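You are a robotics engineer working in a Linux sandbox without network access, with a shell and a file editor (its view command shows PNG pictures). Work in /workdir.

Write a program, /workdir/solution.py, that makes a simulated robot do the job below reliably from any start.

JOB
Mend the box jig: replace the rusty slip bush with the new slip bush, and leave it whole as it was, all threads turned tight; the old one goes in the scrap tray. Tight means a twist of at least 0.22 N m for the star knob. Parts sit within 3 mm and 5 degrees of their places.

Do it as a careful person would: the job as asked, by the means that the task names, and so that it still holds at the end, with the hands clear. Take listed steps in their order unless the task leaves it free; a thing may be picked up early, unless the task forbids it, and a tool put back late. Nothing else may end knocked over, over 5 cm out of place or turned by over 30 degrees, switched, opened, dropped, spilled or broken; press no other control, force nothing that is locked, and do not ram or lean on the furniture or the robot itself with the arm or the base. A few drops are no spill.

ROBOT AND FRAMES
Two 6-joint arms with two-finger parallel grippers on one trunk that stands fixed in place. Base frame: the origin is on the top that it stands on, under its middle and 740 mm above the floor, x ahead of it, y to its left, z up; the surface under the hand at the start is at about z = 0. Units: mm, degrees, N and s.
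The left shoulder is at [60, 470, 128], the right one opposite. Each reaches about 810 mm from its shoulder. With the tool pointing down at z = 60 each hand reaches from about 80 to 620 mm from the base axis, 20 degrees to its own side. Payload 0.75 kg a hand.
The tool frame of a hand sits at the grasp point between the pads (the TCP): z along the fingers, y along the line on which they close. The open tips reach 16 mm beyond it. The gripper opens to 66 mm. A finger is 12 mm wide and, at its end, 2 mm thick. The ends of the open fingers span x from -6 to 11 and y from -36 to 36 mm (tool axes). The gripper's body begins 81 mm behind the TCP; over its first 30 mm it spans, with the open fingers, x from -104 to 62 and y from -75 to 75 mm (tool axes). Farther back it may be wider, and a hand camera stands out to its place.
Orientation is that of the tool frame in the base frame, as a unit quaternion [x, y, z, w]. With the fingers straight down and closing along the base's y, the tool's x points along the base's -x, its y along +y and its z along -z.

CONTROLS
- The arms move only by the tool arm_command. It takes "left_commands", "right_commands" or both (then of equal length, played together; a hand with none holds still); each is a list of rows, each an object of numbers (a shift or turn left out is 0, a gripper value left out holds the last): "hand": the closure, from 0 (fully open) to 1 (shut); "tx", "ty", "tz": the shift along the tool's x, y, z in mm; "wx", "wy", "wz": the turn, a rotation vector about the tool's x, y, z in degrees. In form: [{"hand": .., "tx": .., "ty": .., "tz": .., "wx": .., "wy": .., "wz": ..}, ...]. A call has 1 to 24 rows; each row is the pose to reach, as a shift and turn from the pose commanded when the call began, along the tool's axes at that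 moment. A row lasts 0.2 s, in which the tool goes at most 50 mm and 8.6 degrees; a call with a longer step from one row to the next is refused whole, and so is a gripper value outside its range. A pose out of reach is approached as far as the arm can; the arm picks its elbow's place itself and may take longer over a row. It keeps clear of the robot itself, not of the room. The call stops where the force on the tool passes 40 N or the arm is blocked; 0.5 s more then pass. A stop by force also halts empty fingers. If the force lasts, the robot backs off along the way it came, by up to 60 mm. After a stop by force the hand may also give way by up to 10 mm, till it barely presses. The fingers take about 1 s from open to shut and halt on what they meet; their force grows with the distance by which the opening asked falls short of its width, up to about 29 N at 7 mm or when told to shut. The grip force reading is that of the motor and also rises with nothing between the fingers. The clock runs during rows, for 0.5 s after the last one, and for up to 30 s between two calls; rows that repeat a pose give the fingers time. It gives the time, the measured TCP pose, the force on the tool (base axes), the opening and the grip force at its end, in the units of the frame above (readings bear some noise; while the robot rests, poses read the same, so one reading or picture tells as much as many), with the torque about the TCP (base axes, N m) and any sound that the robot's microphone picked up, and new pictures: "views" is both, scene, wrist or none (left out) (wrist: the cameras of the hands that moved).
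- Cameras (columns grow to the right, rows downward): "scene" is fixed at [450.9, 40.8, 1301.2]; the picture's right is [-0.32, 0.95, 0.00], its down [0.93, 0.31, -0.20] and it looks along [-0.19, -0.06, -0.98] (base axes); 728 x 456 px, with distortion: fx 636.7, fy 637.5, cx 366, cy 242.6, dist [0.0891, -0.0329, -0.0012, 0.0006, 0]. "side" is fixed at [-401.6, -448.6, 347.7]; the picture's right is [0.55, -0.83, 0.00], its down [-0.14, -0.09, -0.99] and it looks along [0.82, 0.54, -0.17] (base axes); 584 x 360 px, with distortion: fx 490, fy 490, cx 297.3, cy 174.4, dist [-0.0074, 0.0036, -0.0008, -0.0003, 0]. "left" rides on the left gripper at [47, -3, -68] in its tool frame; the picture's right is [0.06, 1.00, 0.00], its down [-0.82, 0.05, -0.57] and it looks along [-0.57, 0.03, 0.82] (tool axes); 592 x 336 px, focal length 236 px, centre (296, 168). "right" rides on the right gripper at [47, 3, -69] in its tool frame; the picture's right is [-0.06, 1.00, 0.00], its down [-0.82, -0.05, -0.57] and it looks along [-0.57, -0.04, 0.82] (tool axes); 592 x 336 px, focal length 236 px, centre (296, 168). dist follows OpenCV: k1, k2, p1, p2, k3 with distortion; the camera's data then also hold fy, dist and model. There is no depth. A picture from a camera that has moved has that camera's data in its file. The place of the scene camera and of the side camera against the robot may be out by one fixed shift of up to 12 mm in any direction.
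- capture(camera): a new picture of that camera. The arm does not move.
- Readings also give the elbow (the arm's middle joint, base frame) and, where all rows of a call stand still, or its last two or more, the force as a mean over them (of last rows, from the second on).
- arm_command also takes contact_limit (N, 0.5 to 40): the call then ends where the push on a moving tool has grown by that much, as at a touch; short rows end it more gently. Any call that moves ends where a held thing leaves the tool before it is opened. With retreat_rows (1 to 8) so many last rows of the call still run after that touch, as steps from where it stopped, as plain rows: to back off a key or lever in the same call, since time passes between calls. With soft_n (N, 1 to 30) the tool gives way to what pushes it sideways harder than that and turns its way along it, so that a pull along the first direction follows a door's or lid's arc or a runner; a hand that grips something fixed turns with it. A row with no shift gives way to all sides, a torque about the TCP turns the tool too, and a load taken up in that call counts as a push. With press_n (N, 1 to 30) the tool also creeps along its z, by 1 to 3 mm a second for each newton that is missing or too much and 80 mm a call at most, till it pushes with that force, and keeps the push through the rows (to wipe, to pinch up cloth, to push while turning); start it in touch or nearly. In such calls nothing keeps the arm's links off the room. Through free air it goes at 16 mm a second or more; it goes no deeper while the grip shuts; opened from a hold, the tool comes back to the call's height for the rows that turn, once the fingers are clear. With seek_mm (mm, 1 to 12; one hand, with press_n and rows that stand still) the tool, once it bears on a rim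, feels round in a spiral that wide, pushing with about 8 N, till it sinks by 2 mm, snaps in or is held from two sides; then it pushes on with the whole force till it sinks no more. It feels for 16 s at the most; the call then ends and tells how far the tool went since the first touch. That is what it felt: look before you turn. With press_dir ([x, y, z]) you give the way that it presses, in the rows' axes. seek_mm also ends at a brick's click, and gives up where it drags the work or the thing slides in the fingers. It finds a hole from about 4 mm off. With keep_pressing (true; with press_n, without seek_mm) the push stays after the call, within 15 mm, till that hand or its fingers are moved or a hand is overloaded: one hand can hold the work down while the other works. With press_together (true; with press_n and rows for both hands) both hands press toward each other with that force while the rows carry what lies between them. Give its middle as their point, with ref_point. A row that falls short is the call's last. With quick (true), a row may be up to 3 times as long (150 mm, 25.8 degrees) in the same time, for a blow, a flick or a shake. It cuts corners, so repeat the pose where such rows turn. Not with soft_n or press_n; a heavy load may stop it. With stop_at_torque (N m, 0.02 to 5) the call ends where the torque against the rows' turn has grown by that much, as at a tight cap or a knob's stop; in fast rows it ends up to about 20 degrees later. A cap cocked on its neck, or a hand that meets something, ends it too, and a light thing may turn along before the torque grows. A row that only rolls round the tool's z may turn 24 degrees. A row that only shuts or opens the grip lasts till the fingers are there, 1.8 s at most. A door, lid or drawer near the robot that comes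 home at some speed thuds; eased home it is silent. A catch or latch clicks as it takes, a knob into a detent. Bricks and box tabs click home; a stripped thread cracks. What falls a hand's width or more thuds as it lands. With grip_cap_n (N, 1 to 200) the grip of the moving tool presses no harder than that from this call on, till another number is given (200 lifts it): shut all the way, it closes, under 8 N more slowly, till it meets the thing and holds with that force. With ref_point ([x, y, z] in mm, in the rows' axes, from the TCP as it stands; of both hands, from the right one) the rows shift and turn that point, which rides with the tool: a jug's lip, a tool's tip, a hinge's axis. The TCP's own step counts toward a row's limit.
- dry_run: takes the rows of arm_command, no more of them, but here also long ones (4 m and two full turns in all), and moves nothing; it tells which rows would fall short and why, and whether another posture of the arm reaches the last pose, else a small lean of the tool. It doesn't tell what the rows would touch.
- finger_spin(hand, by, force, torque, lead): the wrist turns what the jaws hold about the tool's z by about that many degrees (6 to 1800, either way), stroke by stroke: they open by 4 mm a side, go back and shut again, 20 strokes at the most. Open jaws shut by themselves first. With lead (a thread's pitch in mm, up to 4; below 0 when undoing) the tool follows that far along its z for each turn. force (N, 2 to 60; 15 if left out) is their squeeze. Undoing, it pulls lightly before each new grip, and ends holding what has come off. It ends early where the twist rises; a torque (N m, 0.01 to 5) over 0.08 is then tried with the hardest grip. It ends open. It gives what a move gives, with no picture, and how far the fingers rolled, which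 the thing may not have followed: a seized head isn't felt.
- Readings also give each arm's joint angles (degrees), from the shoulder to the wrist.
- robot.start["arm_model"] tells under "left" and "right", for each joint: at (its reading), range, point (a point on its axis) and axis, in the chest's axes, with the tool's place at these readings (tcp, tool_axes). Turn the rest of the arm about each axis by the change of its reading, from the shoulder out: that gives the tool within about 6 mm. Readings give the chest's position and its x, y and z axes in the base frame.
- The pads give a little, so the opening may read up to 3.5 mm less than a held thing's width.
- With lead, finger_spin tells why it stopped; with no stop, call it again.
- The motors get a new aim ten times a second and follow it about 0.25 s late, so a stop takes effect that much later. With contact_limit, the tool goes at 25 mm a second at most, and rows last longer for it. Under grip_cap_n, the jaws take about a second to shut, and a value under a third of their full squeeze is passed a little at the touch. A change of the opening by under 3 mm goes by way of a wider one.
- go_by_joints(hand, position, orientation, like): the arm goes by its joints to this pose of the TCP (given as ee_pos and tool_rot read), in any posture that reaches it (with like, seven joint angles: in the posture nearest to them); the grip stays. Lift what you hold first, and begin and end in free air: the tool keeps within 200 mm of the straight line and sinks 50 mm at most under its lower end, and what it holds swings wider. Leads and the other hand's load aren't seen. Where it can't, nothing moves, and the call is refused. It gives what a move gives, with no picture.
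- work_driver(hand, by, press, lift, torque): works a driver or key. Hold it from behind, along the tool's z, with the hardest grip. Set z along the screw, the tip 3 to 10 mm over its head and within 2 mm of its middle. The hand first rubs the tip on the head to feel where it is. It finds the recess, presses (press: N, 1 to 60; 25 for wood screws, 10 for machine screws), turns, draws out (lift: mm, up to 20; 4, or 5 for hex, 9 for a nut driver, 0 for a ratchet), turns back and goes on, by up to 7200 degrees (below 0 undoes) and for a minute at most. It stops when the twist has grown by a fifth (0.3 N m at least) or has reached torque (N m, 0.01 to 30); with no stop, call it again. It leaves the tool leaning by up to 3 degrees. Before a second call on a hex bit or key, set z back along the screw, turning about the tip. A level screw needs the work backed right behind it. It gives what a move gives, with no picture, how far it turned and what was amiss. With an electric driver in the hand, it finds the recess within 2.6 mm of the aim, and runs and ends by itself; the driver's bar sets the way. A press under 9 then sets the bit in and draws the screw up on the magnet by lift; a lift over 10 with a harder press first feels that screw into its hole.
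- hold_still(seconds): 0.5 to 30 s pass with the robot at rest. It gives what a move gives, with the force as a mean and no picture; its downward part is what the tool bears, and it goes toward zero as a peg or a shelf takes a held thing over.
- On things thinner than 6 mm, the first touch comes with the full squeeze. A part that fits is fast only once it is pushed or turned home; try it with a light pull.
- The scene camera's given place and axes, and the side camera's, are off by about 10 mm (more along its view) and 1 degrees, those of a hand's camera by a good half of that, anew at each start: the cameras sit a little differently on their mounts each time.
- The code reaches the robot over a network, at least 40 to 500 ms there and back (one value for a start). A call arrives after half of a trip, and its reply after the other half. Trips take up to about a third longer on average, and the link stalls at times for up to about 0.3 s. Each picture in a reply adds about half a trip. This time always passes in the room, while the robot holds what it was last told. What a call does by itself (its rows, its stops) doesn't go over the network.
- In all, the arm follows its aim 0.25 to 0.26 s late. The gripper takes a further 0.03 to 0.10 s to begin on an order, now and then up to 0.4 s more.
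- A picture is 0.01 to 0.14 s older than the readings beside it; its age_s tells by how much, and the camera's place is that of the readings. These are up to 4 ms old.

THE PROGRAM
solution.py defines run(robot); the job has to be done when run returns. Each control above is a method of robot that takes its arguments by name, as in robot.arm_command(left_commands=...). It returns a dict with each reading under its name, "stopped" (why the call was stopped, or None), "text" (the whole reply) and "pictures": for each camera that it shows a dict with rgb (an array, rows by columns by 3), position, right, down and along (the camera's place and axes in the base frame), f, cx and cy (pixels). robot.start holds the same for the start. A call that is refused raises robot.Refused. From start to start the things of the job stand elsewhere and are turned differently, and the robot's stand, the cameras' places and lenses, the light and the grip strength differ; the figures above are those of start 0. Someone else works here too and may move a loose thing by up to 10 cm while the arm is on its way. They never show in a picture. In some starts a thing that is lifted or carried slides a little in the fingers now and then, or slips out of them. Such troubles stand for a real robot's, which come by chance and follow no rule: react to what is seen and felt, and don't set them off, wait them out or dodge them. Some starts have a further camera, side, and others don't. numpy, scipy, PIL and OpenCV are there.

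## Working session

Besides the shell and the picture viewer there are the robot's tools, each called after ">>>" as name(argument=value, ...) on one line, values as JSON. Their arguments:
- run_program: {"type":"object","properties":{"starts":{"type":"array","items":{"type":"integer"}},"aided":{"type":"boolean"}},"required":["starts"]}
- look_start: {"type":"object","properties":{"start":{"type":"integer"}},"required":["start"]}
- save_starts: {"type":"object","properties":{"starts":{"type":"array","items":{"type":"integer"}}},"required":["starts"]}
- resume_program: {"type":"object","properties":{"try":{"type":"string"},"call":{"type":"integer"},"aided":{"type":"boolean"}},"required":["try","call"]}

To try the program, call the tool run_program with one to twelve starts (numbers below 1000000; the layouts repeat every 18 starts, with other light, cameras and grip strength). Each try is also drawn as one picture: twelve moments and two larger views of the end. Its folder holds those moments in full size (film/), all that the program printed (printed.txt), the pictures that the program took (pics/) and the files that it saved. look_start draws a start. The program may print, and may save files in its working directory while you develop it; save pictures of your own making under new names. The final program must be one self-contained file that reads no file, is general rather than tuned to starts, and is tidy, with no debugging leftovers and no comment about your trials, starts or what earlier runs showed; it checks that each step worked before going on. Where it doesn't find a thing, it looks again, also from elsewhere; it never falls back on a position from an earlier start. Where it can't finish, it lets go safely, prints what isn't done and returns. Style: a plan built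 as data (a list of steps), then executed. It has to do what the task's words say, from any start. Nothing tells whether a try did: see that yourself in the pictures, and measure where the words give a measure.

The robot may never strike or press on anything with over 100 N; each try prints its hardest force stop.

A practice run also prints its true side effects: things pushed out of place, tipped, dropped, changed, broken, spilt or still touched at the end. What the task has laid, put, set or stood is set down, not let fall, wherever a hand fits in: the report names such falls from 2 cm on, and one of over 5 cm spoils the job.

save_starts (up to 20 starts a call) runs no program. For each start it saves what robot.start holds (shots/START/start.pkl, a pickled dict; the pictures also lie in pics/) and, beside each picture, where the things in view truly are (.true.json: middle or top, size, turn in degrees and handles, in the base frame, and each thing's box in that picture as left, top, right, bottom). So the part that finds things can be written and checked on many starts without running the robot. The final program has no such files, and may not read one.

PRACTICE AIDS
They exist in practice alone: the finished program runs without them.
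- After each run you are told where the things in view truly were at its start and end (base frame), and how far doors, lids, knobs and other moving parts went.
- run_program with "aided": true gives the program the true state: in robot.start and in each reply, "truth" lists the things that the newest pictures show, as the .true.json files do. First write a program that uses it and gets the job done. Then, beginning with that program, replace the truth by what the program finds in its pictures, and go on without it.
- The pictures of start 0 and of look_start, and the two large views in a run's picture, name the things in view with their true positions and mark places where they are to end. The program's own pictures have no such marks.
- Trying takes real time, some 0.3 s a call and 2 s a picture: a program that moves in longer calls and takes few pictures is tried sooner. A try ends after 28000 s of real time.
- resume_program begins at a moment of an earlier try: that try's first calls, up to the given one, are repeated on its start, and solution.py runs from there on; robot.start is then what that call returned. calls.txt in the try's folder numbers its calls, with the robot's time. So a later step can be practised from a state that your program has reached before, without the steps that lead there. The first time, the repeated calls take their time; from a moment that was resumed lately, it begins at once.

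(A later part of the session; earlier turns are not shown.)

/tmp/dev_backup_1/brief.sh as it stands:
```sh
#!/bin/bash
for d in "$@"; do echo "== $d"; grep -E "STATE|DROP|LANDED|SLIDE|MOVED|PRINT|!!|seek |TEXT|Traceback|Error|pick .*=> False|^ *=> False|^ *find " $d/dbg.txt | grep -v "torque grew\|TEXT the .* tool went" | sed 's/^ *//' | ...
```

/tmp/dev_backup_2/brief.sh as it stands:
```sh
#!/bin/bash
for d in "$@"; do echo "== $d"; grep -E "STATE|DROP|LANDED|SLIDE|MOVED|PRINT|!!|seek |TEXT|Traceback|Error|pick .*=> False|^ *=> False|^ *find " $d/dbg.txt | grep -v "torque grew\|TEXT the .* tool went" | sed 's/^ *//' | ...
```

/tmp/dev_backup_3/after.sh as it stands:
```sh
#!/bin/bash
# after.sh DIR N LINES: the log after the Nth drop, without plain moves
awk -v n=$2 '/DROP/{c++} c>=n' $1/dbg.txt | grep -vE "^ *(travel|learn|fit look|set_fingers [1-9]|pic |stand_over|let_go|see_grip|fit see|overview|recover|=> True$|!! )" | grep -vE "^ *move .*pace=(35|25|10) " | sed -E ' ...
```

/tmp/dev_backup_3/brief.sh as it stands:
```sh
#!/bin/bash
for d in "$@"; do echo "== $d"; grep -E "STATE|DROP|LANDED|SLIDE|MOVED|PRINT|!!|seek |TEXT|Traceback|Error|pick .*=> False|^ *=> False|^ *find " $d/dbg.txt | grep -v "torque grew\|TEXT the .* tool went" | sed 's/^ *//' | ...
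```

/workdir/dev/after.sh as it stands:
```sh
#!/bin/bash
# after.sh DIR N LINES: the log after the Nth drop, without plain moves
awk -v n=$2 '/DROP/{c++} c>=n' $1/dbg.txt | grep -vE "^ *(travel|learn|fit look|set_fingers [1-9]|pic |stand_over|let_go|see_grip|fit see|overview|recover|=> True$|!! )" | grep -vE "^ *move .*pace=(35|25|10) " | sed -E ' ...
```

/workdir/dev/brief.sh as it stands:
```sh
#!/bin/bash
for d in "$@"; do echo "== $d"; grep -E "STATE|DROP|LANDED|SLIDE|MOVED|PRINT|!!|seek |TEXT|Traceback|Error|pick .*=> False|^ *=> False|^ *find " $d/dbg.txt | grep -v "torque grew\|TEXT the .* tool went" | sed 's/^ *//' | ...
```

```bash
cd /workdir; for s in 37 43; do echo == $s; grep -n "TEXT" runs/025_start$s/dbg.txt | tail -3 | cut -c1-330; grep -B12 "Traceback" runs/025_start$s/dbg.txt | cut -c1-200| head -16; done; dev/brief.sh runs/025_start39 runs/025_start40 runs/025_start44 runs/025_start45
```

```text
== 37
142:        TEXT heard: thud | stopped in row 5 (left hand): the held thing left the tool; the commanded pose is now the measured one
STATE 3 after call 74 real 237 cpu 14 clock 202.8
set_aside star knob 
  set_down ([-115.5  126.5    0.    -0.9    0. ],[-135.9  168.9    0.    -0.9    0. ],[-116.4   75.5    0.    -0.9    0. ],[ 77.4 180.4   0.   -0.9   0. ]..) 
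    carry_over ([-115.5  126.5    0.    -0.9    0. ],[-135.9  168.9    0.    -0.9    0. ],[-116.4   75.5    0.    -0.9    0. ],[ 77.4 180.4   0.   -0.9   0. ]..) 35 
      travel v[-135.6  169.1   58.4   36.     1. ] 
        TEXT heard: thud | stopped in row 5 (left hand): the held thing left the tool; the commanded pose is now the measured one
        DROP (3, 'star knob') at [-58.6  60.7 124.1 116.1   1.8]
        !! move TypeError("'NoneType' object is not subscriptable")
      !! travel TypeError("'NoneType' object is not subscriptable")
    !! carry_over TypeError("'NoneType' object is not subscriptable")
  !! set_down TypeError("'NoneType' object is not subscriptable")
!! set_aside TypeError("'NoneType' object is not subscriptable")
Traceback (most recent call last):
== 43
305:      TEXT stopped in row 23 (left hand): the held thing left the tool; the commanded pose is now the measured one
443:        TEXT stopped in row 7 (right hand): the held thing left the tool; the commanded pose is now the measured one
    => True
  put_in new slip bush 
    carry_over ([  0. -32.  44.   0.   0.]) 34 0.00 
      travel v[  0.7 -29.7 120.7  74.7   0. ] 
        MOVED star knob [-121.  -63.   12.] -> [-126.  -63.   12.] tilt 0 call 181
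        TEXT stopped in row 7 (right hand): the held thing left the tool; the commanded pose is now the measured one
        DROP (7, 'new slip bush') at [-24.  -28.2  73.3  78.4   0.1]
        !! move TypeError("'NoneType' object is not subscriptable")
      !! travel TypeError("'NoneType' object is not subscriptable")
    !! carry_over TypeError("'NoneType' object is not subscriptable")
  !! put_in TypeError("'NoneType' object is not subscriptable")
!! fit TypeError("'NoneType' object is not subscriptable")
Traceback (most recent call last):
== runs/025_start39
STATE 0 after call 0 real 0 cpu 0 clock 0.0
STATE 1 after call 3 real 6 cpu 2 clock 3.5
find new slip bush 
STATE 2 after call 10 real 31 cpu 9 clock 20.0
MOVED star knob [  0.   0. 110.] -> [ -1.  -1. 115.] tilt 0 call 66
STATE 3 after call 68 real 188 cpu 12 clock 157.7
STATE 4 after call 76 real 205 cpu 13 clock 170.0
STATE 5 after call 94 real 239 cpu 15 clock 196.9
STATE 6 after call 97 real 246 cpu 15 clock 203.1
DROP (6, 'rusty slip bush') at [  5.1  91.6 145.9 -33.6  34.1]
SLIDE? rusty slip bush [-2.27 -0.11 16.69] -> [ 195.37 -125.53  175.25] tilt 33 -> 90
SLIDE? rusty slip bush [ 195.37 -125.53  175.25] -> [ 383.87 -847.14  685.38] tilt 90 -> 31
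TEXT heard: thud
LANDED ([-761.0, -334.0, -712.0], -37.0, 25) opening 0.0
!! travel Trouble('the rusty slip bush has slipped out of the fingers')
!! carry_over Trouble('the rusty slip bush has slipped out of the fingers')
!! scrap Trouble('the rusty slip bush has slipped out of the fingers')
PRINT Trying to put the rusty bush in the scrap tray: the rusty slip bush has slipped out of the fingers.
STATE 6 after call 110 real 279 cpu 20 clock 229.1
find rusty slip bush 
MOVED rusty slip bush [-761. -334. -712.] -> [-801. -506. -728.] tilt 90 call 111
!! find Lost('the rusty slip bush is nowhere to be seen')
!! scrap Lost('the rusty slip bush is nowhere to be seen')
PRINT Trying to put the rusty bush in the scrap tray: the rusty slip bush is nowhere to be seen.
PRINT Not done: put the rusty bush in the scrap tray; fit the new bush; put the keeper bar back; start the star knob on its thread; take the hands clear.
== runs/025_start40
STATE 0 after call 0 real 0 cpu 0 clock 0.0
STATE 1 after call 5 real 11 cpu 3 clock 8.9
find new slip bush 
STATE 2 after call 12 real 35 cpu 9 clock 25.7
MOVED star knob [  0.   0. 110.] -> [  0.   0. 118.] tilt 0 call 67
STATE 3 after call 69 real 198 cpu 12 clock 166.2
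DROP (3, 'star knob') at [-47.2 -53.2 118.8  83.7   0.1]
SLIDE? star knob [-1.41  0.13  9.23] -> [  3.5   88.56 128.85] tilt 0 -> 6
TEXT heard: thud
LANDED ([-80.0, -139.0, 12.0], 11.0, 0) opening 0.0
!! travel Trouble('the star knob has slipped out of the fingers')
!! carry_over Trouble('the star knob has slipped out of the fingers')
!! set_down Trouble('the star knob has slipped out of the fingers')
!! set_aside Trouble('the star knob has slipped out of the fingers')
PRINT Trying to set the star knob aside: the star knob has slipped out of the fingers.
STATE 3 after call 76 real 209 cpu 13 clock 176.6
find star knob 
STATE 4 after call 101 real 255 cpu 16 clock 213.9
DROP (4, 'keeper bar') at [-12.   -0.9 117.8  -3.6   1.3]
LANDED ([-12.0, -1.0, 124.0], -94.0, 1) opening 0.0
!! travel Trouble('the keeper bar has slipped out of the fingers')
!! carry_over Trouble('the keeper bar has slipped out of the fingers')
!! set_down Trouble('the keeper bar has slipped out of the fingers')
!! set_aside Trouble('the keeper bar has slipped out of the fingers')
PRINT Trying to set the keeper bar aside: the keeper bar has slipped out of the fingers.
STATE 4 after call 116 real 288 cpu 18 clock 239.1
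find keeper bar 
=> False [ 0.  0. 80.  0.  0.] TRUE ([-12.0, -1.0, 124.0], -94.0, 1)
MOVED keeper bar [-12.  -1. 124.] -> [-115.  -12.    5.] tilt 180 call 135
MOVED star knob [-115.  -83.   12.] -> [-173.  -92.   12.] tilt 0 call 135
!! set_down Trouble('something is in the way of the keeper bar')
!! set_aside Trouble('something is in the way of the keeper bar')
PRINT Trying to set the keeper bar aside: something is in the way of the keeper bar.
STATE 4 after call 150 real 376 cpu 30 clock 303.8
SLIDE? keeper bar [ 2.86 -0.94 16.08] -> [ 3.19 -1.04 13.31] tilt 180 -> 171
SLIDE? keeper bar [ 3.19 -1.04 13.31] -> [ 5.03 -0.5   5.6 ] tilt 171 -> 171
=> False [-177.1 -134.4    0.    -0.     0. ] TRUE ([-174.0, -129.0, 23.0], -90.0, 171)
find keeper bar 
STATE 5 after call 174 real 429 cpu 39 clock 342.8
STATE 6 after call 177 real 435 cpu 40 clock 349.1
DROP (6, 'rusty slip bush') at [  0.5 -30.6 106.   75.3   0.8]
SLIDE? rusty slip bush [ 0.87  0.6  16.99] -> [ 0.07 -2.45 67.97] tilt 0 -> 54
LANDED ([0.0, -39.0, 72.0], -26.0, 54) opening 0.0
!! travel Trouble('the rusty slip bush has slipped out of the fingers')
!! carry_over Trouble('the rusty slip bush has slipped out of the fingers')
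!! scrap Trouble('the rusty slip bush has slipped out of the fingers')
PRINT Trying to put the rusty bush in the scrap tray: the rusty slip bush has slipped out of the fingers.
STATE 6 after call 198 real 478 cpu 45 clock 387.2
find rusty slip bush 
=> False [  0. -32.  44.   0.   0.] TRUE ([0.0, -39.0, 72.0], -26.0, 54)
find rusty slip bush 
=> False [  0. -32.  44.   0.   0.] TRUE ([0.0, -39.0, 72.0], -124.0, 53)
find rusty slip bush 
=> False [  0. -32.  44.   0.   0.] TRUE ([0.0, -40.0, 71.0], -144.0, 52)
MOVED rusty slip bush [  0. -40.  71.] -> [  2. -26.  72.] tilt 83 call 241
find rusty slip bush 
=> False [  0. -32.  44.   0.   0.] TRUE ([2.0, -26.0, 72.0], 145.0, 83)
MOVED rusty slip bush [  2. -26.  72.] -> [-325.    1.   12.] tilt 90 call 257
MOVED rusty slip bush [-325.    1.   12.] -> [-336.    1.   12.] tilt 90 call 258
find rusty slip bush 
=> False [  0. -32.  44.   0.   0.] TRUE ([-336.0, 1.0, 12.0], 179.0, 90)
!! find Lost('the rusty slip bush is nowhere to be seen')
!! fetch Lost('the rusty slip bush is nowhere to be seen')
!! scrap Lost('the rusty slip bush is nowhere to be seen')
PRINT Trying to put the rusty bush in the scrap tray: the rusty slip bush is nowhere to be seen.
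PRINT Not done: put the rusty bush in the scrap tray; fit the new bush; put the keeper bar back; start the star knob on its thread; take the hands clear.
== runs/025_start44
STATE 0 after call 0 real 0 cpu 0 clock 0.0
STATE 1 after call 5 real 12 cpu 3 clock 8.0
find new slip bush 
STATE 2 after call 12 real 41 cpu 11 clock 24.2
MOVED star knob [  0.   0. 110.] -> [  1.   1. 116.] tilt 1 call 68
STATE 3 after call 70 real 188 cpu 13 clock 152.6
STATE 4 after call 78 real 203 cpu 14 clock 163.4
STATE 5 after call 94 real 243 cpu 17 clock 191.1
STATE 6 after call 98 real 253 cpu 17 clock 200.1
DROP (6, 'rusty slip bush') at [  0.6 -22.2 108.6 -75.2   0.8]
SLIDE? rusty slip bush [ 3.52  0.31 25.09] -> [ 3.63  0.36 70.57] tilt 2 -> 0
LANDED ([1.0, -21.0, 80.0], -88.0, 0) opening 0.0
!! travel Trouble('the rusty slip bush has slipped out of the fingers')
!! carry_over Trouble('the rusty slip bush has slipped out of the fingers')
!! scrap Trouble('the rusty slip bush has slipped out of the fingers')
PRINT Trying to put the rusty bush in the scrap tray: the rusty slip bush has slipped out of the fingers.
STATE 6 after call 113 real 290 cpu 23 clock 227.3
find rusty slip bush 
=> False [  0. -32.  44.   0.   0.] TRUE ([1.0, -21.0, 80.0], -88.0, 0)
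SLIDE? rusty slip bush [ 5.81 -5.05 20.76] -> [ 2.28  0.3  21.37] tilt 1 -> 1
STATE 7 after call 148 real 355 cpu 30 clock 281.3
DROP (7, 'new slip bush') at [ -0.3 -32.2  58.3  75.    0.1]
SLIDE? new slip bush [-1.8  -0.2  29.03] -> [-2.4  -0.2  40.51] tilt 1 -> 0
LANDED ([0.0, -32.0, 62.0], -41.0, 0) opening 0.0
!! put_in Trouble('the new slip bush has slipped out of the fingers')
!! fit Trouble('the new slip bush has slipped out of the fingers')
PRINT Trying to fit the new bush: the new slip bush has slipped out of the fingers.
STATE 7 after call 171 real 396 cpu 35 clock 316.0
find new slip bush 
STATE 8 after call 175 real 401 cpu 35 clock 318.9
DROP (8, 'keeper bar') at [  96.  -222.4  108.    61.8    1.3]
SLIDE? keeper bar [ 2.75  1.08 12.08] -> [ -0.42  -0.82 115.81] tilt 1 -> 90
TEXT heard: thud
LANDED ([92.0, -221.0, 11.0], -43.0, 90) opening 0.0
!! travel Trouble('the keeper bar has slipped out of the fingers')
!! carry_over Trouble('the keeper bar has slipped out of the fingers')
!! put_in Trouble('the keeper bar has slipped out of the fingers')
!! fit Trouble('the keeper bar has slipped out of the fingers')
PRINT Trying to put the keeper bar back: the keeper bar has slipped out of the fingers.
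STATE 8 after call 192 real 433 cpu 38 clock 344.7
find keeper bar 
find keeper bar 
MOVED keeper bar [  92. -221.   11.] -> [  96. -224.   11.] tilt 90 call 231
find keeper bar 
=> False [  99.9 -227.3    2.9   46.9    0.7] TRUE ([98.0, -225.0, 11.0], -43.0, 90)
find keeper bar 
=> False [  98.1 -230.2    0.3   46.9    0.1] TRUE ([100.0, -227.0, 11.0], -43.0, 90)
find keeper bar 
find keeper bar 
=> False [  98.3 -230.3    0.7   46.9    0. ] TRUE ([101.0, -227.0, 11.0], -43.0, 90)
=> False [ 151.7 -198.3    4.8  -31.8   65.8] TRUE ([101.0, -227.0, 11.0], -43.0, 90)
=> False [  51.7 -177.7    2.7   46.6    0.4] TRUE ([101.0, -227.0, 11.0], -43.0, 90)
=> False [  78.9 -204.     3.2   46.9    0.4] TRUE ([101.0, -227.0, 11.0], -43.0, 90)
=> False [ 207.3 -196.7   -0.9   -1.6    0. ] TRUE ([101.0, -227.0, 11.0], -43.0, 90)
=> False [ 133.2 -247.1    0.    46.5    0. ] TRUE ([101.0, -227.0, 11.0], -43.0, 90)
=> False [ 10.   51.  101.4  62.6  76.1] TRUE ([101.0, -227.0, 11.0], -43.0, 90)
=> False [  98.8 -230.4    1.3   46.9    0.1] TRUE ([101.0, -227.0, 11.0], -43.0, 90)
=> False [  71.9 -203.8    3.9   46.8    0.5] TRUE ([101.0, -227.0, 11.0], -43.0, 90)
=> False [ 143.5 -254.1   -3.4   46.8    0.3] TRUE ([101.0, -227.0, 11.0], -43.0, 90)
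=> False [ 159.8 -187.    -6.5   13.9   67.9] TRUE ([101.0, -227.0, 11.0], -43.0, 90)
=> False [  53.1 -179.5    2.4   46.6    0.4] TRUE ([101.0, -227.0, 11.0], -43.0, 90)
=> False [ 210.6 -196.5   -0.5   -1.1    0.1] TRUE ([101.0, -227.0, 11.0], -43.0, 90)
=> False [ 160.1 -273.2   -0.2   46.5    0. ] TRUE ([101.0, -227.0, 11.0], -43.0, 90)
=> False [16.1 20.9 77.3 51.9 75.8] TRUE ([101.0, -227.0, 11.0], -43.0, 90)
!! find Lost('the keeper bar is nowhere to be seen')
!! fetch Lost('the keeper bar is nowhere to be seen')
!! fit Lost('the keeper bar is nowhere to be seen')
PRINT Trying to put the keeper bar back: the keeper bar is nowhere to be seen.
PRINT Not done: put the keeper bar back; start the star knob on its thread; take the hands clear.
== runs/025_start45
STATE 0 after call 0 real 0 cpu 0 clock 0.0
STATE 1 after call 5 real 13 cpu 3 clock 8.2
find new slip bush 
STATE 2 after call 12 real 45 cpu 11 clock 26.5
MOVED star knob [  0.   0. 110.] -> [  0.   0. 115.] tilt 1 call 72
STATE 3 after call 74 real 210 cpu 13 clock 169.1
DROP (3, 'star knob') at [ -90.6 -120.2   68.6  134.3    0.9]
SLIDE? star knob [-0.77 -1.43 10.96] -> [-0.52 -1.79 79.72] tilt 0 -> 0
LANDED ([-92.0, -120.0, 12.0], 63.0, 0) opening 0.0
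!! travel Trouble('the star knob has slipped out of the fingers')
!! carry_over Trouble('the star knob has slipped out of the fingers')
!! set_down Trouble('the star knob has slipped out of the fingers')
!! set_aside Trouble('the star knob has slipped out of the fingers')
PRINT Trying to set the star knob aside: the star knob has slipped out of the fingers.
STATE 3 after call 81 real 223 cpu 14 clock 180.4
find star knob 
STATE 4 after call 107 real 271 cpu 17 clock 219.0
STATE 5 after call 123 real 308 cpu 20 clock 245.8
STATE 6 after call 126 real 315 cpu 20 clock 252.6
DROP (6, 'rusty slip bush') at [ -5.4  93.2 112.2 -72.5   0.6]
SLIDE? rusty slip bush [ 2.83 -1.63 25.21] -> [-22.53 -94.47 143.77] tilt 1 -> 90
SLIDE? rusty slip bush [-22.53 -94.47 143.77] -> [ 182.94 -257.33  141.41] tilt 90 -> 90
LANDED ([-323.0, 200.0, 12.0], -33.0, 90) opening 0.0
!! travel Trouble('the rusty slip bush has slipped out of the fingers')
!! carry_over Trouble('the rusty slip bush has slipped out of the fingers')
!! scrap Trouble('the rusty slip bush has slipped out of the fingers')
PRINT Trying to put the rusty bush in the scrap tray: the rusty slip bush has slipped out of the fingers.
STATE 6 after call 141 real 355 cpu 27 clock 284.5
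find rusty slip bush 
MOVED rusty slip bush [-323.  200.   12.] -> [-406.  255.   12.] tilt 90 call 142
MOVED rusty slip bush [-406.  255.   12.] -> [-555.  389. -728.] tilt 90 call 143
TEXT heard: thud
MOVED rusty slip bush [-555.  389. -728.] -> [-560.  391. -728.] tilt 90 call 144
!! find Lost('the rusty slip bush is nowhere to be seen')
!! scrap Lost('the rusty slip bush is nowhere to be seen')
PRINT Trying to put the rusty bush in the scrap tray: the rusty slip bush is nowhere to be seen.
PRINT Not done: put the rusty bush in the scrap tray; fit the new bush; put the keeper bar back; start the star knob on its thread; take the hands clear.
```

```bash
cd /workdir; dev/after.sh runs/025_start40 3 90 170 | tail -80; dev/brief.sh runs/025_start43 | tail -22
```

```text
search rusty slip bush ((0.67,[5.3 -28.5 46.5 -99.1 51.9]),(0.44,[-2.3 -20.8 70.9 -81.7 89.9]))
sight rusty slip bush 0 
track rusty slip bush (0.71,[5. -28.2 51.1 -100.3 52.2])
=> True [5. -28.2 51.1 -100.3 52.2] TRUE ([0.0, -39.0, 72.0], -26.0, 54)
fetch rusty slip bush _ 
choose rusty slip bush ([-29.7 249. 16. 89.6 90. ],[-29.4 293. 16. -90.4 90. ],[-45.2 255.6 16. 44.6 90. ],[-45. 286.7 16. -45.4 90. ]..) 48.00 => None
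choose rusty slip bush ([-111.1 57.6 0. -0. 0. ],[-156.1 66.6 0. -0. 0. ],[-204.1 75.6 0. -0. 0. ],[-204.1 27.6 0. -0. 0. ]..) 48.00 => None
choose rusty slip bush ([-92.3 46.1 12. 148.4 90. ],[-129.8 69.1 12. -31.6 90. ],[-106. 36.2 12. 103.4 90. ],[-132.5 52.5 12. 13.4 90. ]..) 48.00 => None
nudge rusty slip bush 
set_fingers 0 => #210 r v[4.4 -39.3 125.1 0.1 0.3] op 0.0 F[-1.7, -3.5, 0.2] Tz -0.03
move v[8.7 -42.4 92. -0. 0. ] v[58.7 -42.4 92. -0. 0. ] pace=3 free=False => #212 r v[58. -41.5 90. 0.2 0.3] op 0.0 F[-5.1, -6.1, -2.2] Tz -0.03
find rusty slip bush 
fell_back rusty slip bush 
sight rusty slip bush 
=> False [0. -32. 44. 0. 0.] TRUE ([0.0, -39.0, 72.0], -124.0, 53)
search rusty slip bush ()
search rusty slip bush ((0.21,[-3.9 -54.3 74. -106.9 90. ]),(0.00,[-81.1 324.6 4. -0. 0. ]))
sight rusty slip bush 0 
track rusty slip bush (0.11,[-3.9 -56.4 74. 40.6 90. ])
search rusty slip bush ((0.66,[3.8 -23.6 48.4 -95.7 53.7]),(0.10,[-3.9 -56.4 74.1 -88.9 90. ]))
=> True [3.8 -23.6 48.4 -95.7 53.7] TRUE ([0.0, -39.0, 72.0], -124.0, 53)
choose rusty slip bush ([-29.7 249. 16. 89.6 90. ],[-29.4 293. 16. -90.4 90. ],[-45.2 255.6 16. 44.6 90. ],[-45. 286.7 16. -45.4 90. ]..) 48.00 => None
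choose rusty slip bush ([-111.1 57.6 0. -0. 0. ],[-162.1 69.6 0. -0. 0. ],[-210.1 75.6 0. -0. 0. ],[-189.1 117.6 0. -0. 0. ]..) 48.00 => None
choose rusty slip bush ([-92.3 46.2 12. 148.8 90. ],[-129.9 69. 12. -31.2 90. ],[-105.8 36.2 12. 103.8 90. ],[-132.4 52.4 12. 13.8 90. ]..) 48.00 => None
nudge rusty slip bush 
set_fingers 0 => #226 r v[7.1 -38.1 118.3 -0.1 0.5] op 0.0 F[0.0, 0.6, 1.4] Tz -0.02
move v[7.5 -38.1 88.7 -0. 0. ] v[57.5 -38.1 88.7 -0. 0. ] pace=3 free=False => #228 r v[57.8 -37.7 88.1 0.2 0.2] op 0.0 F[-5.0, -6.4, -1.2] Tz -0.01
find rusty slip bush 
fell_back rusty slip bush 
sight rusty slip bush 
=> False [0. -32. 44. 0. 0.] TRUE ([0.0, -40.0, 71.0], -144.0, 52)
search rusty slip bush ((0.22,v[4.9 -47.7 98.3 2. 18.7]),(0.11,[-0.7 -19.7 74. 102.5 90. ]))
sight rusty slip bush 0 
track rusty slip bush (0.15,v[1.1 -51. 107.9 0.7 14.8])
search rusty slip bush ((0.71,[2.6 -25.5 48.1 -100. 49.9]),(0.21,[-5.8 -23.9 72.5 101. 90. ]))
=> True [2.6 -25.5 48.1 -100. 49.9] TRUE ([0.0, -40.0, 71.0], -144.0, 52)
choose rusty slip bush ([-29.7 249. 16. 89.6 90. ],[-29.4 293. 16. -90.4 90. ],[-45.2 255.6 16. 44.6 90. ],[-45. 286.7 16. -45.4 90. ]..) 48.00 => None
choose rusty slip bush ([-111.1 57.6 0. -0. 0. ],[-156.1 66.6 0. -0. 0. ],[-201.1 75.6 0. -0. 0. ],[-207.1 30.6 0. -0. 0. ]..) 48.00 => None
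choose rusty slip bush ([-92.3 46.2 12. 148.8 90. ],[-129.9 69. 12. -31.2 90. ],[-105.8 36.2 12. 103.8 90. ],[-132.4 52.4 12. 13.8 90. ]..) 48.00 => None
nudge rusty slip bush 
set_fingers 0 => #240 r v[6.5 -40. 119.3 -0.2 0.7] op 0.0 F[-1.5, -2.1, 0.2] Tz 0.0
MOVED rusty slip bush [0. -40. 71.] -> [2. -26. 72.] tilt 83 call 241
move v[7.4 -39.2 89.7 -0. 0. ] v[57.4 -39.2 89.7 -0. 0. ] pace=3 free=False => #242 r v[57.1 -38.4 88.5 0.4 0.2] op 0.0 F[-4.6, -5.9, -1.5] Tz 0.04
find rusty slip bush 
fell_back rusty slip bush 
sight rusty slip bush 
=> False [0. -32. 44. 0. 0.] TRUE ([2.0, -26.0, 72.0], 145.0, 83)
search rusty slip bush ((0.17,[1.9 -7.4 73.8 -95.7 90. ]))
search rusty slip bush ((0.38,[-4.6 -41.3 74. 62. 90. ]),(0.00,[-63.1 315.6 4. -0. 0. ]))
sight rusty slip bush 0 
track rusty slip bush (0.07,[-1.8 -44.4 73.8 69.8 89.9])
search rusty slip bush ((0.75,[6.6 -6.9 58. -123.7 81.7]),(0.43,[3.8 -8.1 70.5 87.8 90.1]))
=> True [6.6 -6.9 58. -123.7 81.7] TRUE ([2.0, -26.0, 72.0], 145.0, 83)
choose rusty slip bush ([-29.7 249. 16. 89.6 90. ],[-29.4 293. 16. -90.4 90. ],[-45.2 255.6 16. 44.6 90. ],[-45. 286.7 16. -45.4 90. ]..) 48.00 => None
choose rusty slip bush ([-111.1 57.6 0. -0. 0. ],[-159.1 69.6 0. -0. 0. ],[-204.1 81.6 0. -0. 0. ],[-213.1 36.6 0. -0. 0. ]..) 48.00 => None
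choose rusty slip bush ([-92.1 46.4 12. 149.5 90. ],[-130. 68.8 12. -30.5 90. ],[-105.6 36.3 12. 104.5 90. ],[-132.4 52.1 12. 14.5 90. ]..) 48.00 => None
nudge rusty slip bush 
set_fingers 0 => #256 r v[6.1 -28.7 117.1 -90.4 0.4] op 0.0 F[0.1, 0.6, 1.1] Tz -0.04
MOVED rusty slip bush [2. -26. 72.] -> [-325. 1. 12.] tilt 90 call 257
MOVED rusty slip bush [-325. 1. 12.] -> [-336. 1. 12.] tilt 90 call 258
move v[5.4 -28.6 84. -90. 0. ] v[55.4 -28.6 84. -90. 0. ] pace=3 free=False => #258 r v[55.5 -28.1 84. -89.8 0.1] op 0.0 F[-4.7, -5.9, -0.2] Tz -0.02
find rusty slip bush 
fell_back rusty slip bush 
sight rusty slip bush 
=> False [0. -32. 44. 0. 0.] TRUE ([-336.0, 1.0, 12.0], 179.0, 90)
search rusty slip bush ()
search rusty slip bush ((0.01,[-71.9 313.4 4. 25.7 0. ]))
search rusty slip bush ((0.00,[-36.1 183.6 0. -0. 0. ]))
search rusty slip bush ()
search rusty slip bush ()
search rusty slip bush ((0.00,[-72.1 -128.4 0. -0. 0. ]),(0.00,[-90.1 -74.4 0. -0. 0. ]))
search rusty slip bush ()
search rusty slip bush ((0.00,[-72.1 -119.4 -0. -0. 0. ]),(0.00,[-33.1 156.6 -0. -0. 0. ]))
search rusty slip bush ((0.00,[-63.1 132.6 0. -0. 0. ]),(0.00,[-99.1 93.6 -0. -0. 0. ]))
search rusty slip bush ((0.00,[-72.1 -128.4 0. -0. 0. ]))
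search rusty slip bush ()
search rusty slip bush ((0.00,[-72.1 132.6 -0. -0. 0. ]))
search rusty slip bush ((0.00,[-22.3 -125.3 12. 4.8 90. ]))
search rusty slip bush ((0.00,[18.8 132.7 12. 30.9 90. ]),(0.00,[54.5 133.9 12.3 -13.9 90. ]))
search rusty slip bush ((0.00,[-29.6 130.4 11.9 -17.2 90. ]),(0.00,[-47. 142.8 -0. 0.2 0. ]))
PRINT Trying to put the rusty bush in the scrap tray: the rusty slip bush has slipped out of the fingers.
STATE 6 after call 107 real 319 cpu 22 clock 253.7
find rusty slip bush 
=> False [  0. -32.  44.   0.   0.] TRUE ([-103.0, 30.0, 12.0], 82.0, 90)
TEXT stopped in row 23 (left hand): the held thing left the tool; the commanded pose is now the measured one
!! travel Trouble('the rusty slip bush has slipped out of the fingers')
!! carry_over Trouble('the rusty slip bush has slipped out of the fingers')
!! scrap Trouble('the rusty slip bush has slipped out of the fingers')
PRINT Trying to put the rusty bush in the scrap tray: the rusty slip bush has slipped out of the fingers.
STATE 6 after call 138 real 392 cpu 30 clock 322.6
find rusty slip bush 
STATE 7 after call 167 real 445 cpu 36 clock 365.4
MOVED star knob [-121.  -63.   12.] -> [-126.  -63.   12.] tilt 0 call 181
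TEXT stopped in row 7 (right hand): the held thing left the tool; the commanded pose is now the measured one
DROP (7, 'new slip bush') at [-24.  -28.2  73.3  78.4   0.1]
!! move TypeError("'NoneType' object is not subscriptable")
!! travel TypeError("'NoneType' object is not subscriptable")
!! carry_over TypeError("'NoneType' object is not subscriptable")
!! put_in TypeError("'NoneType' object is not subscriptable")
!! fit TypeError("'NoneType' object is not subscriptable")
Traceback (most recent call last):
TypeError: 'NoneType' object is not subscriptable
```

```bash
cd /workdir; for f in runs/*/dbg.txt; do grep -H "held thing left" $f | cut -c1-140; done; echo; for d in runs/*; do echo -n "$(basename $d | cut -d_ -f1) "; done | tr ' ' '\n' | uniq -c | tr '\n' ';'; echo; grep -h "SLIDE" runs/020*/dbg.txt runs/01[5-9]*/dbg.txt | cut -c1-120 | head -20
```

```text
runs/014_start8/dbg.txt:        TEXT stopped in row 14 (right hand): the held thing left the tool; the commanded pose is now the measured on
runs/014_start8/dbg.txt:        move v[  -0.3   -0.3  147.6 -130.2    0.3] v[ -1.2 -57.  147.6   1.8   0.9] v[-142.  -113.8  147.6    1.8   
runs/018_start36/dbg.txt:        TEXT stopped in row 2 (right hand): the held thing left the tool; the commanded pose is now the measured on
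runs/018_start36/dbg.txt:        move v[ 178.3 -382.9   28.9   58.8   56.1] pace=2.50 free=False => #263 r v[ 180.9 -392.3   78.7   52.5   5
runs/020_start54/dbg.txt:        TEXT stopped in row 9 (right hand): the held thing left the tool; the commanded pose is now the measured on
runs/020_start54/dbg.txt:        move v[-130.7  -20.9   53.6  110.3    0.1] pace=4 free=False contact_limit=30 => #144 r v[-130.3  -20.    4
runs/024_start36/dbg.txt:      TEXT stopped in row 5 (right hand): the held thing left the tool; the commanded pose is now the measured one
runs/024_start36/dbg.txt:      move v[ -0.3   0.5 165.9 -88.2   0.8] v[ -0.4 -79.5 165.9 -88.2   0.8] v[   7.6 -381.6  287.9    9.9    0. ] 
runs/024_start36/dbg.txt:    !! travel Trouble('a move was stopped: stopped in row 5 (right hand): the held thing left the tool; the command
runs/024_start36/dbg.txt:  !! overview Trouble('a move was stopped: stopped in row 5 (right hand): the held thing left the tool; the command
runs/024_start36/dbg.txt:!! finish Trouble('a move was stopped: stopped in row 5 (right hand): the held thing left the tool; the commanded p
runs/024_start36/dbg.txt:PRINT Trying to take the hands clear: a move was stopped: stopped in row 5 (right hand): the held thing left the to
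runs/024_start37/dbg.txt:        TEXT stopped in row 24 (left hand): the held thing left the tool; the commanded pose is now the measured on
runs/024_start37/dbg.txt:        move v[ -60.2   70.2  127.5 -109.2    0.3] v[-55.3  57.7 140.1  36.2   0.2] v[  0.4   0.3 140.1  36.2   0.2
runs/024_start42/dbg.txt:      TEXT stopped in row 5 (left hand): the held thing left the tool; the commanded pose is now the measured one
runs/024_start42/dbg.txt:      move v[ -0.1   0.8 166.1 158.8   1.2] v[ -0.9  80.8 141.1 158.8   1.2] v[-12.7 445.1 288.1  -9.5   0. ] pace=
runs/024_start42/dbg.txt:    !! travel Trouble('a move was stopped: stopped in row 5 (left hand): the held thing left the tool; the commande
runs/024_start42/dbg.txt:  !! overview Trouble('a move was stopped: stopped in row 5 (left hand): the held thing left the tool; the commande
runs/024_start42/dbg.txt:!! finish Trouble('a move was stopped: stopped in row 5 (left hand): the held thing left the tool; the commanded po
runs/024_start42/dbg.txt:PRINT Trying to take the hands clear: a move was stopped: stopped in row 5 (left hand): the held thing left the too
runs/025_start37/dbg.txt:        TEXT heard: thud | stopped in row 5 (left hand): the held thing left the tool; the commanded pose is now th
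runs/025_start43/dbg.txt:      TEXT stopped in row 23 (left hand): the held thing left the tool; the commanded pose is now the measured one
runs/025_start43/dbg.txt:      move v[-23.5 266.1 100.1  -0.   29.1] pace=25 => #135 l v[-24.8 265.5  98.3  -0.7  28.9] op 0.0 F[-0.8, 2.3, 
runs/025_start43/dbg.txt:        TEXT stopped in row 7 (right hand): the held thing left the tool; the commanded pose is now the measured on

      1 003;      1 004;      4 005;      1 006;      1 007;      1 008;      1 009;      1 010;      1 011;      1 012;      3 013;      8 014;      6 015;     12 016;     12 017;     12 018;      1 019;     12 020;     12 024;      9 025;
      SLIDE? rusty slip bush [-2.64 -0.73 15.12] -> [-4.48 -0.59 16.85] tilt 3 -> 3
    SLIDE? new slip bush [ 2.14  1.56 23.96] -> [ 2.69 -0.23 21.58] tilt 1 -> 1
          SLIDE? new slip bush [ 9.39  1.35 12.8 ] -> [13.93 -2.11 12.27] tilt 90 -> 6
    SLIDE? new slip bush [ 5.1   0.96 25.46] -> [ 2.02  0.12 24.07] tilt 0 -> 0
    SLIDE? new slip bush [ 2.77 -1.66 25.68] -> [ 3.17  0.86 24.62] tilt 1 -> 1
    SLIDE? rusty slip bush [ 4.59 -7.99 26.77] -> [ 0.4   0.4  27.56] tilt 2 -> 2
          SLIDE? new slip bush [ 7.01 -1.79  9.84] -> [13.06  0.56  9.28] tilt 90 -> 7
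    SLIDE? star knob [-3.08  0.35 16.91] -> [-6.91 -0.64 14.12] tilt 8 -> 3
        SLIDE? star knob [-0.55  0.27 11.45] -> [-20.16 -40.32 106.48] tilt 2 -> 180
        SLIDE? keeper bar [ 3.95  0.46 11.59] -> [ -1.62 -74.38 108.14] tilt 2 -> 180
        SLIDE? star knob [-0.8   0.79 11.32] -> [ 1.13  0.79 78.97] tilt 1 -> 0
        SLIDE? keeper bar [ 3.69  0.27 12.26] -> [ 3.05  1.13 19.44] tilt 0 -> 0
      SLIDE? rusty slip bush [ 2.43  0.12 16.83] -> [ 53.42  72.63 118.08] tilt 6 -> 90
      SLIDE? rusty slip bush [ 53.42  72.63 118.08] -> [ 86.08 108.11 120.03] tilt 90 -> 90
        SLIDE? star knob [-0.84  0.75 10.35] -> [ -14.59 -127.65  106.26] tilt 1 -> 14
        SLIDE? star knob [ -14.59 -127.65  106.26] -> [ -18.1  -124.38  108.18] tilt 14 -> 0
        SLIDE? keeper bar [ 4.49  0.35 10.45] -> [ 1.33 -3.56 99.2 ] tilt 1 -> 0
      SLIDE? rusty slip bush [ 3.5   0.21 24.93] -> [-20.76  17.61  70.92] tilt 0 -> 90
        SLIDE? star knob [-0.34  0.43 12.34] -> [-0.37  0.17 65.44] tilt 1 -> 0
        SLIDE? keeper bar [ 3.19 -0.27 10.85] -> [ 2.23 -1.47 67.1 ] tilt 1 -> 0
```

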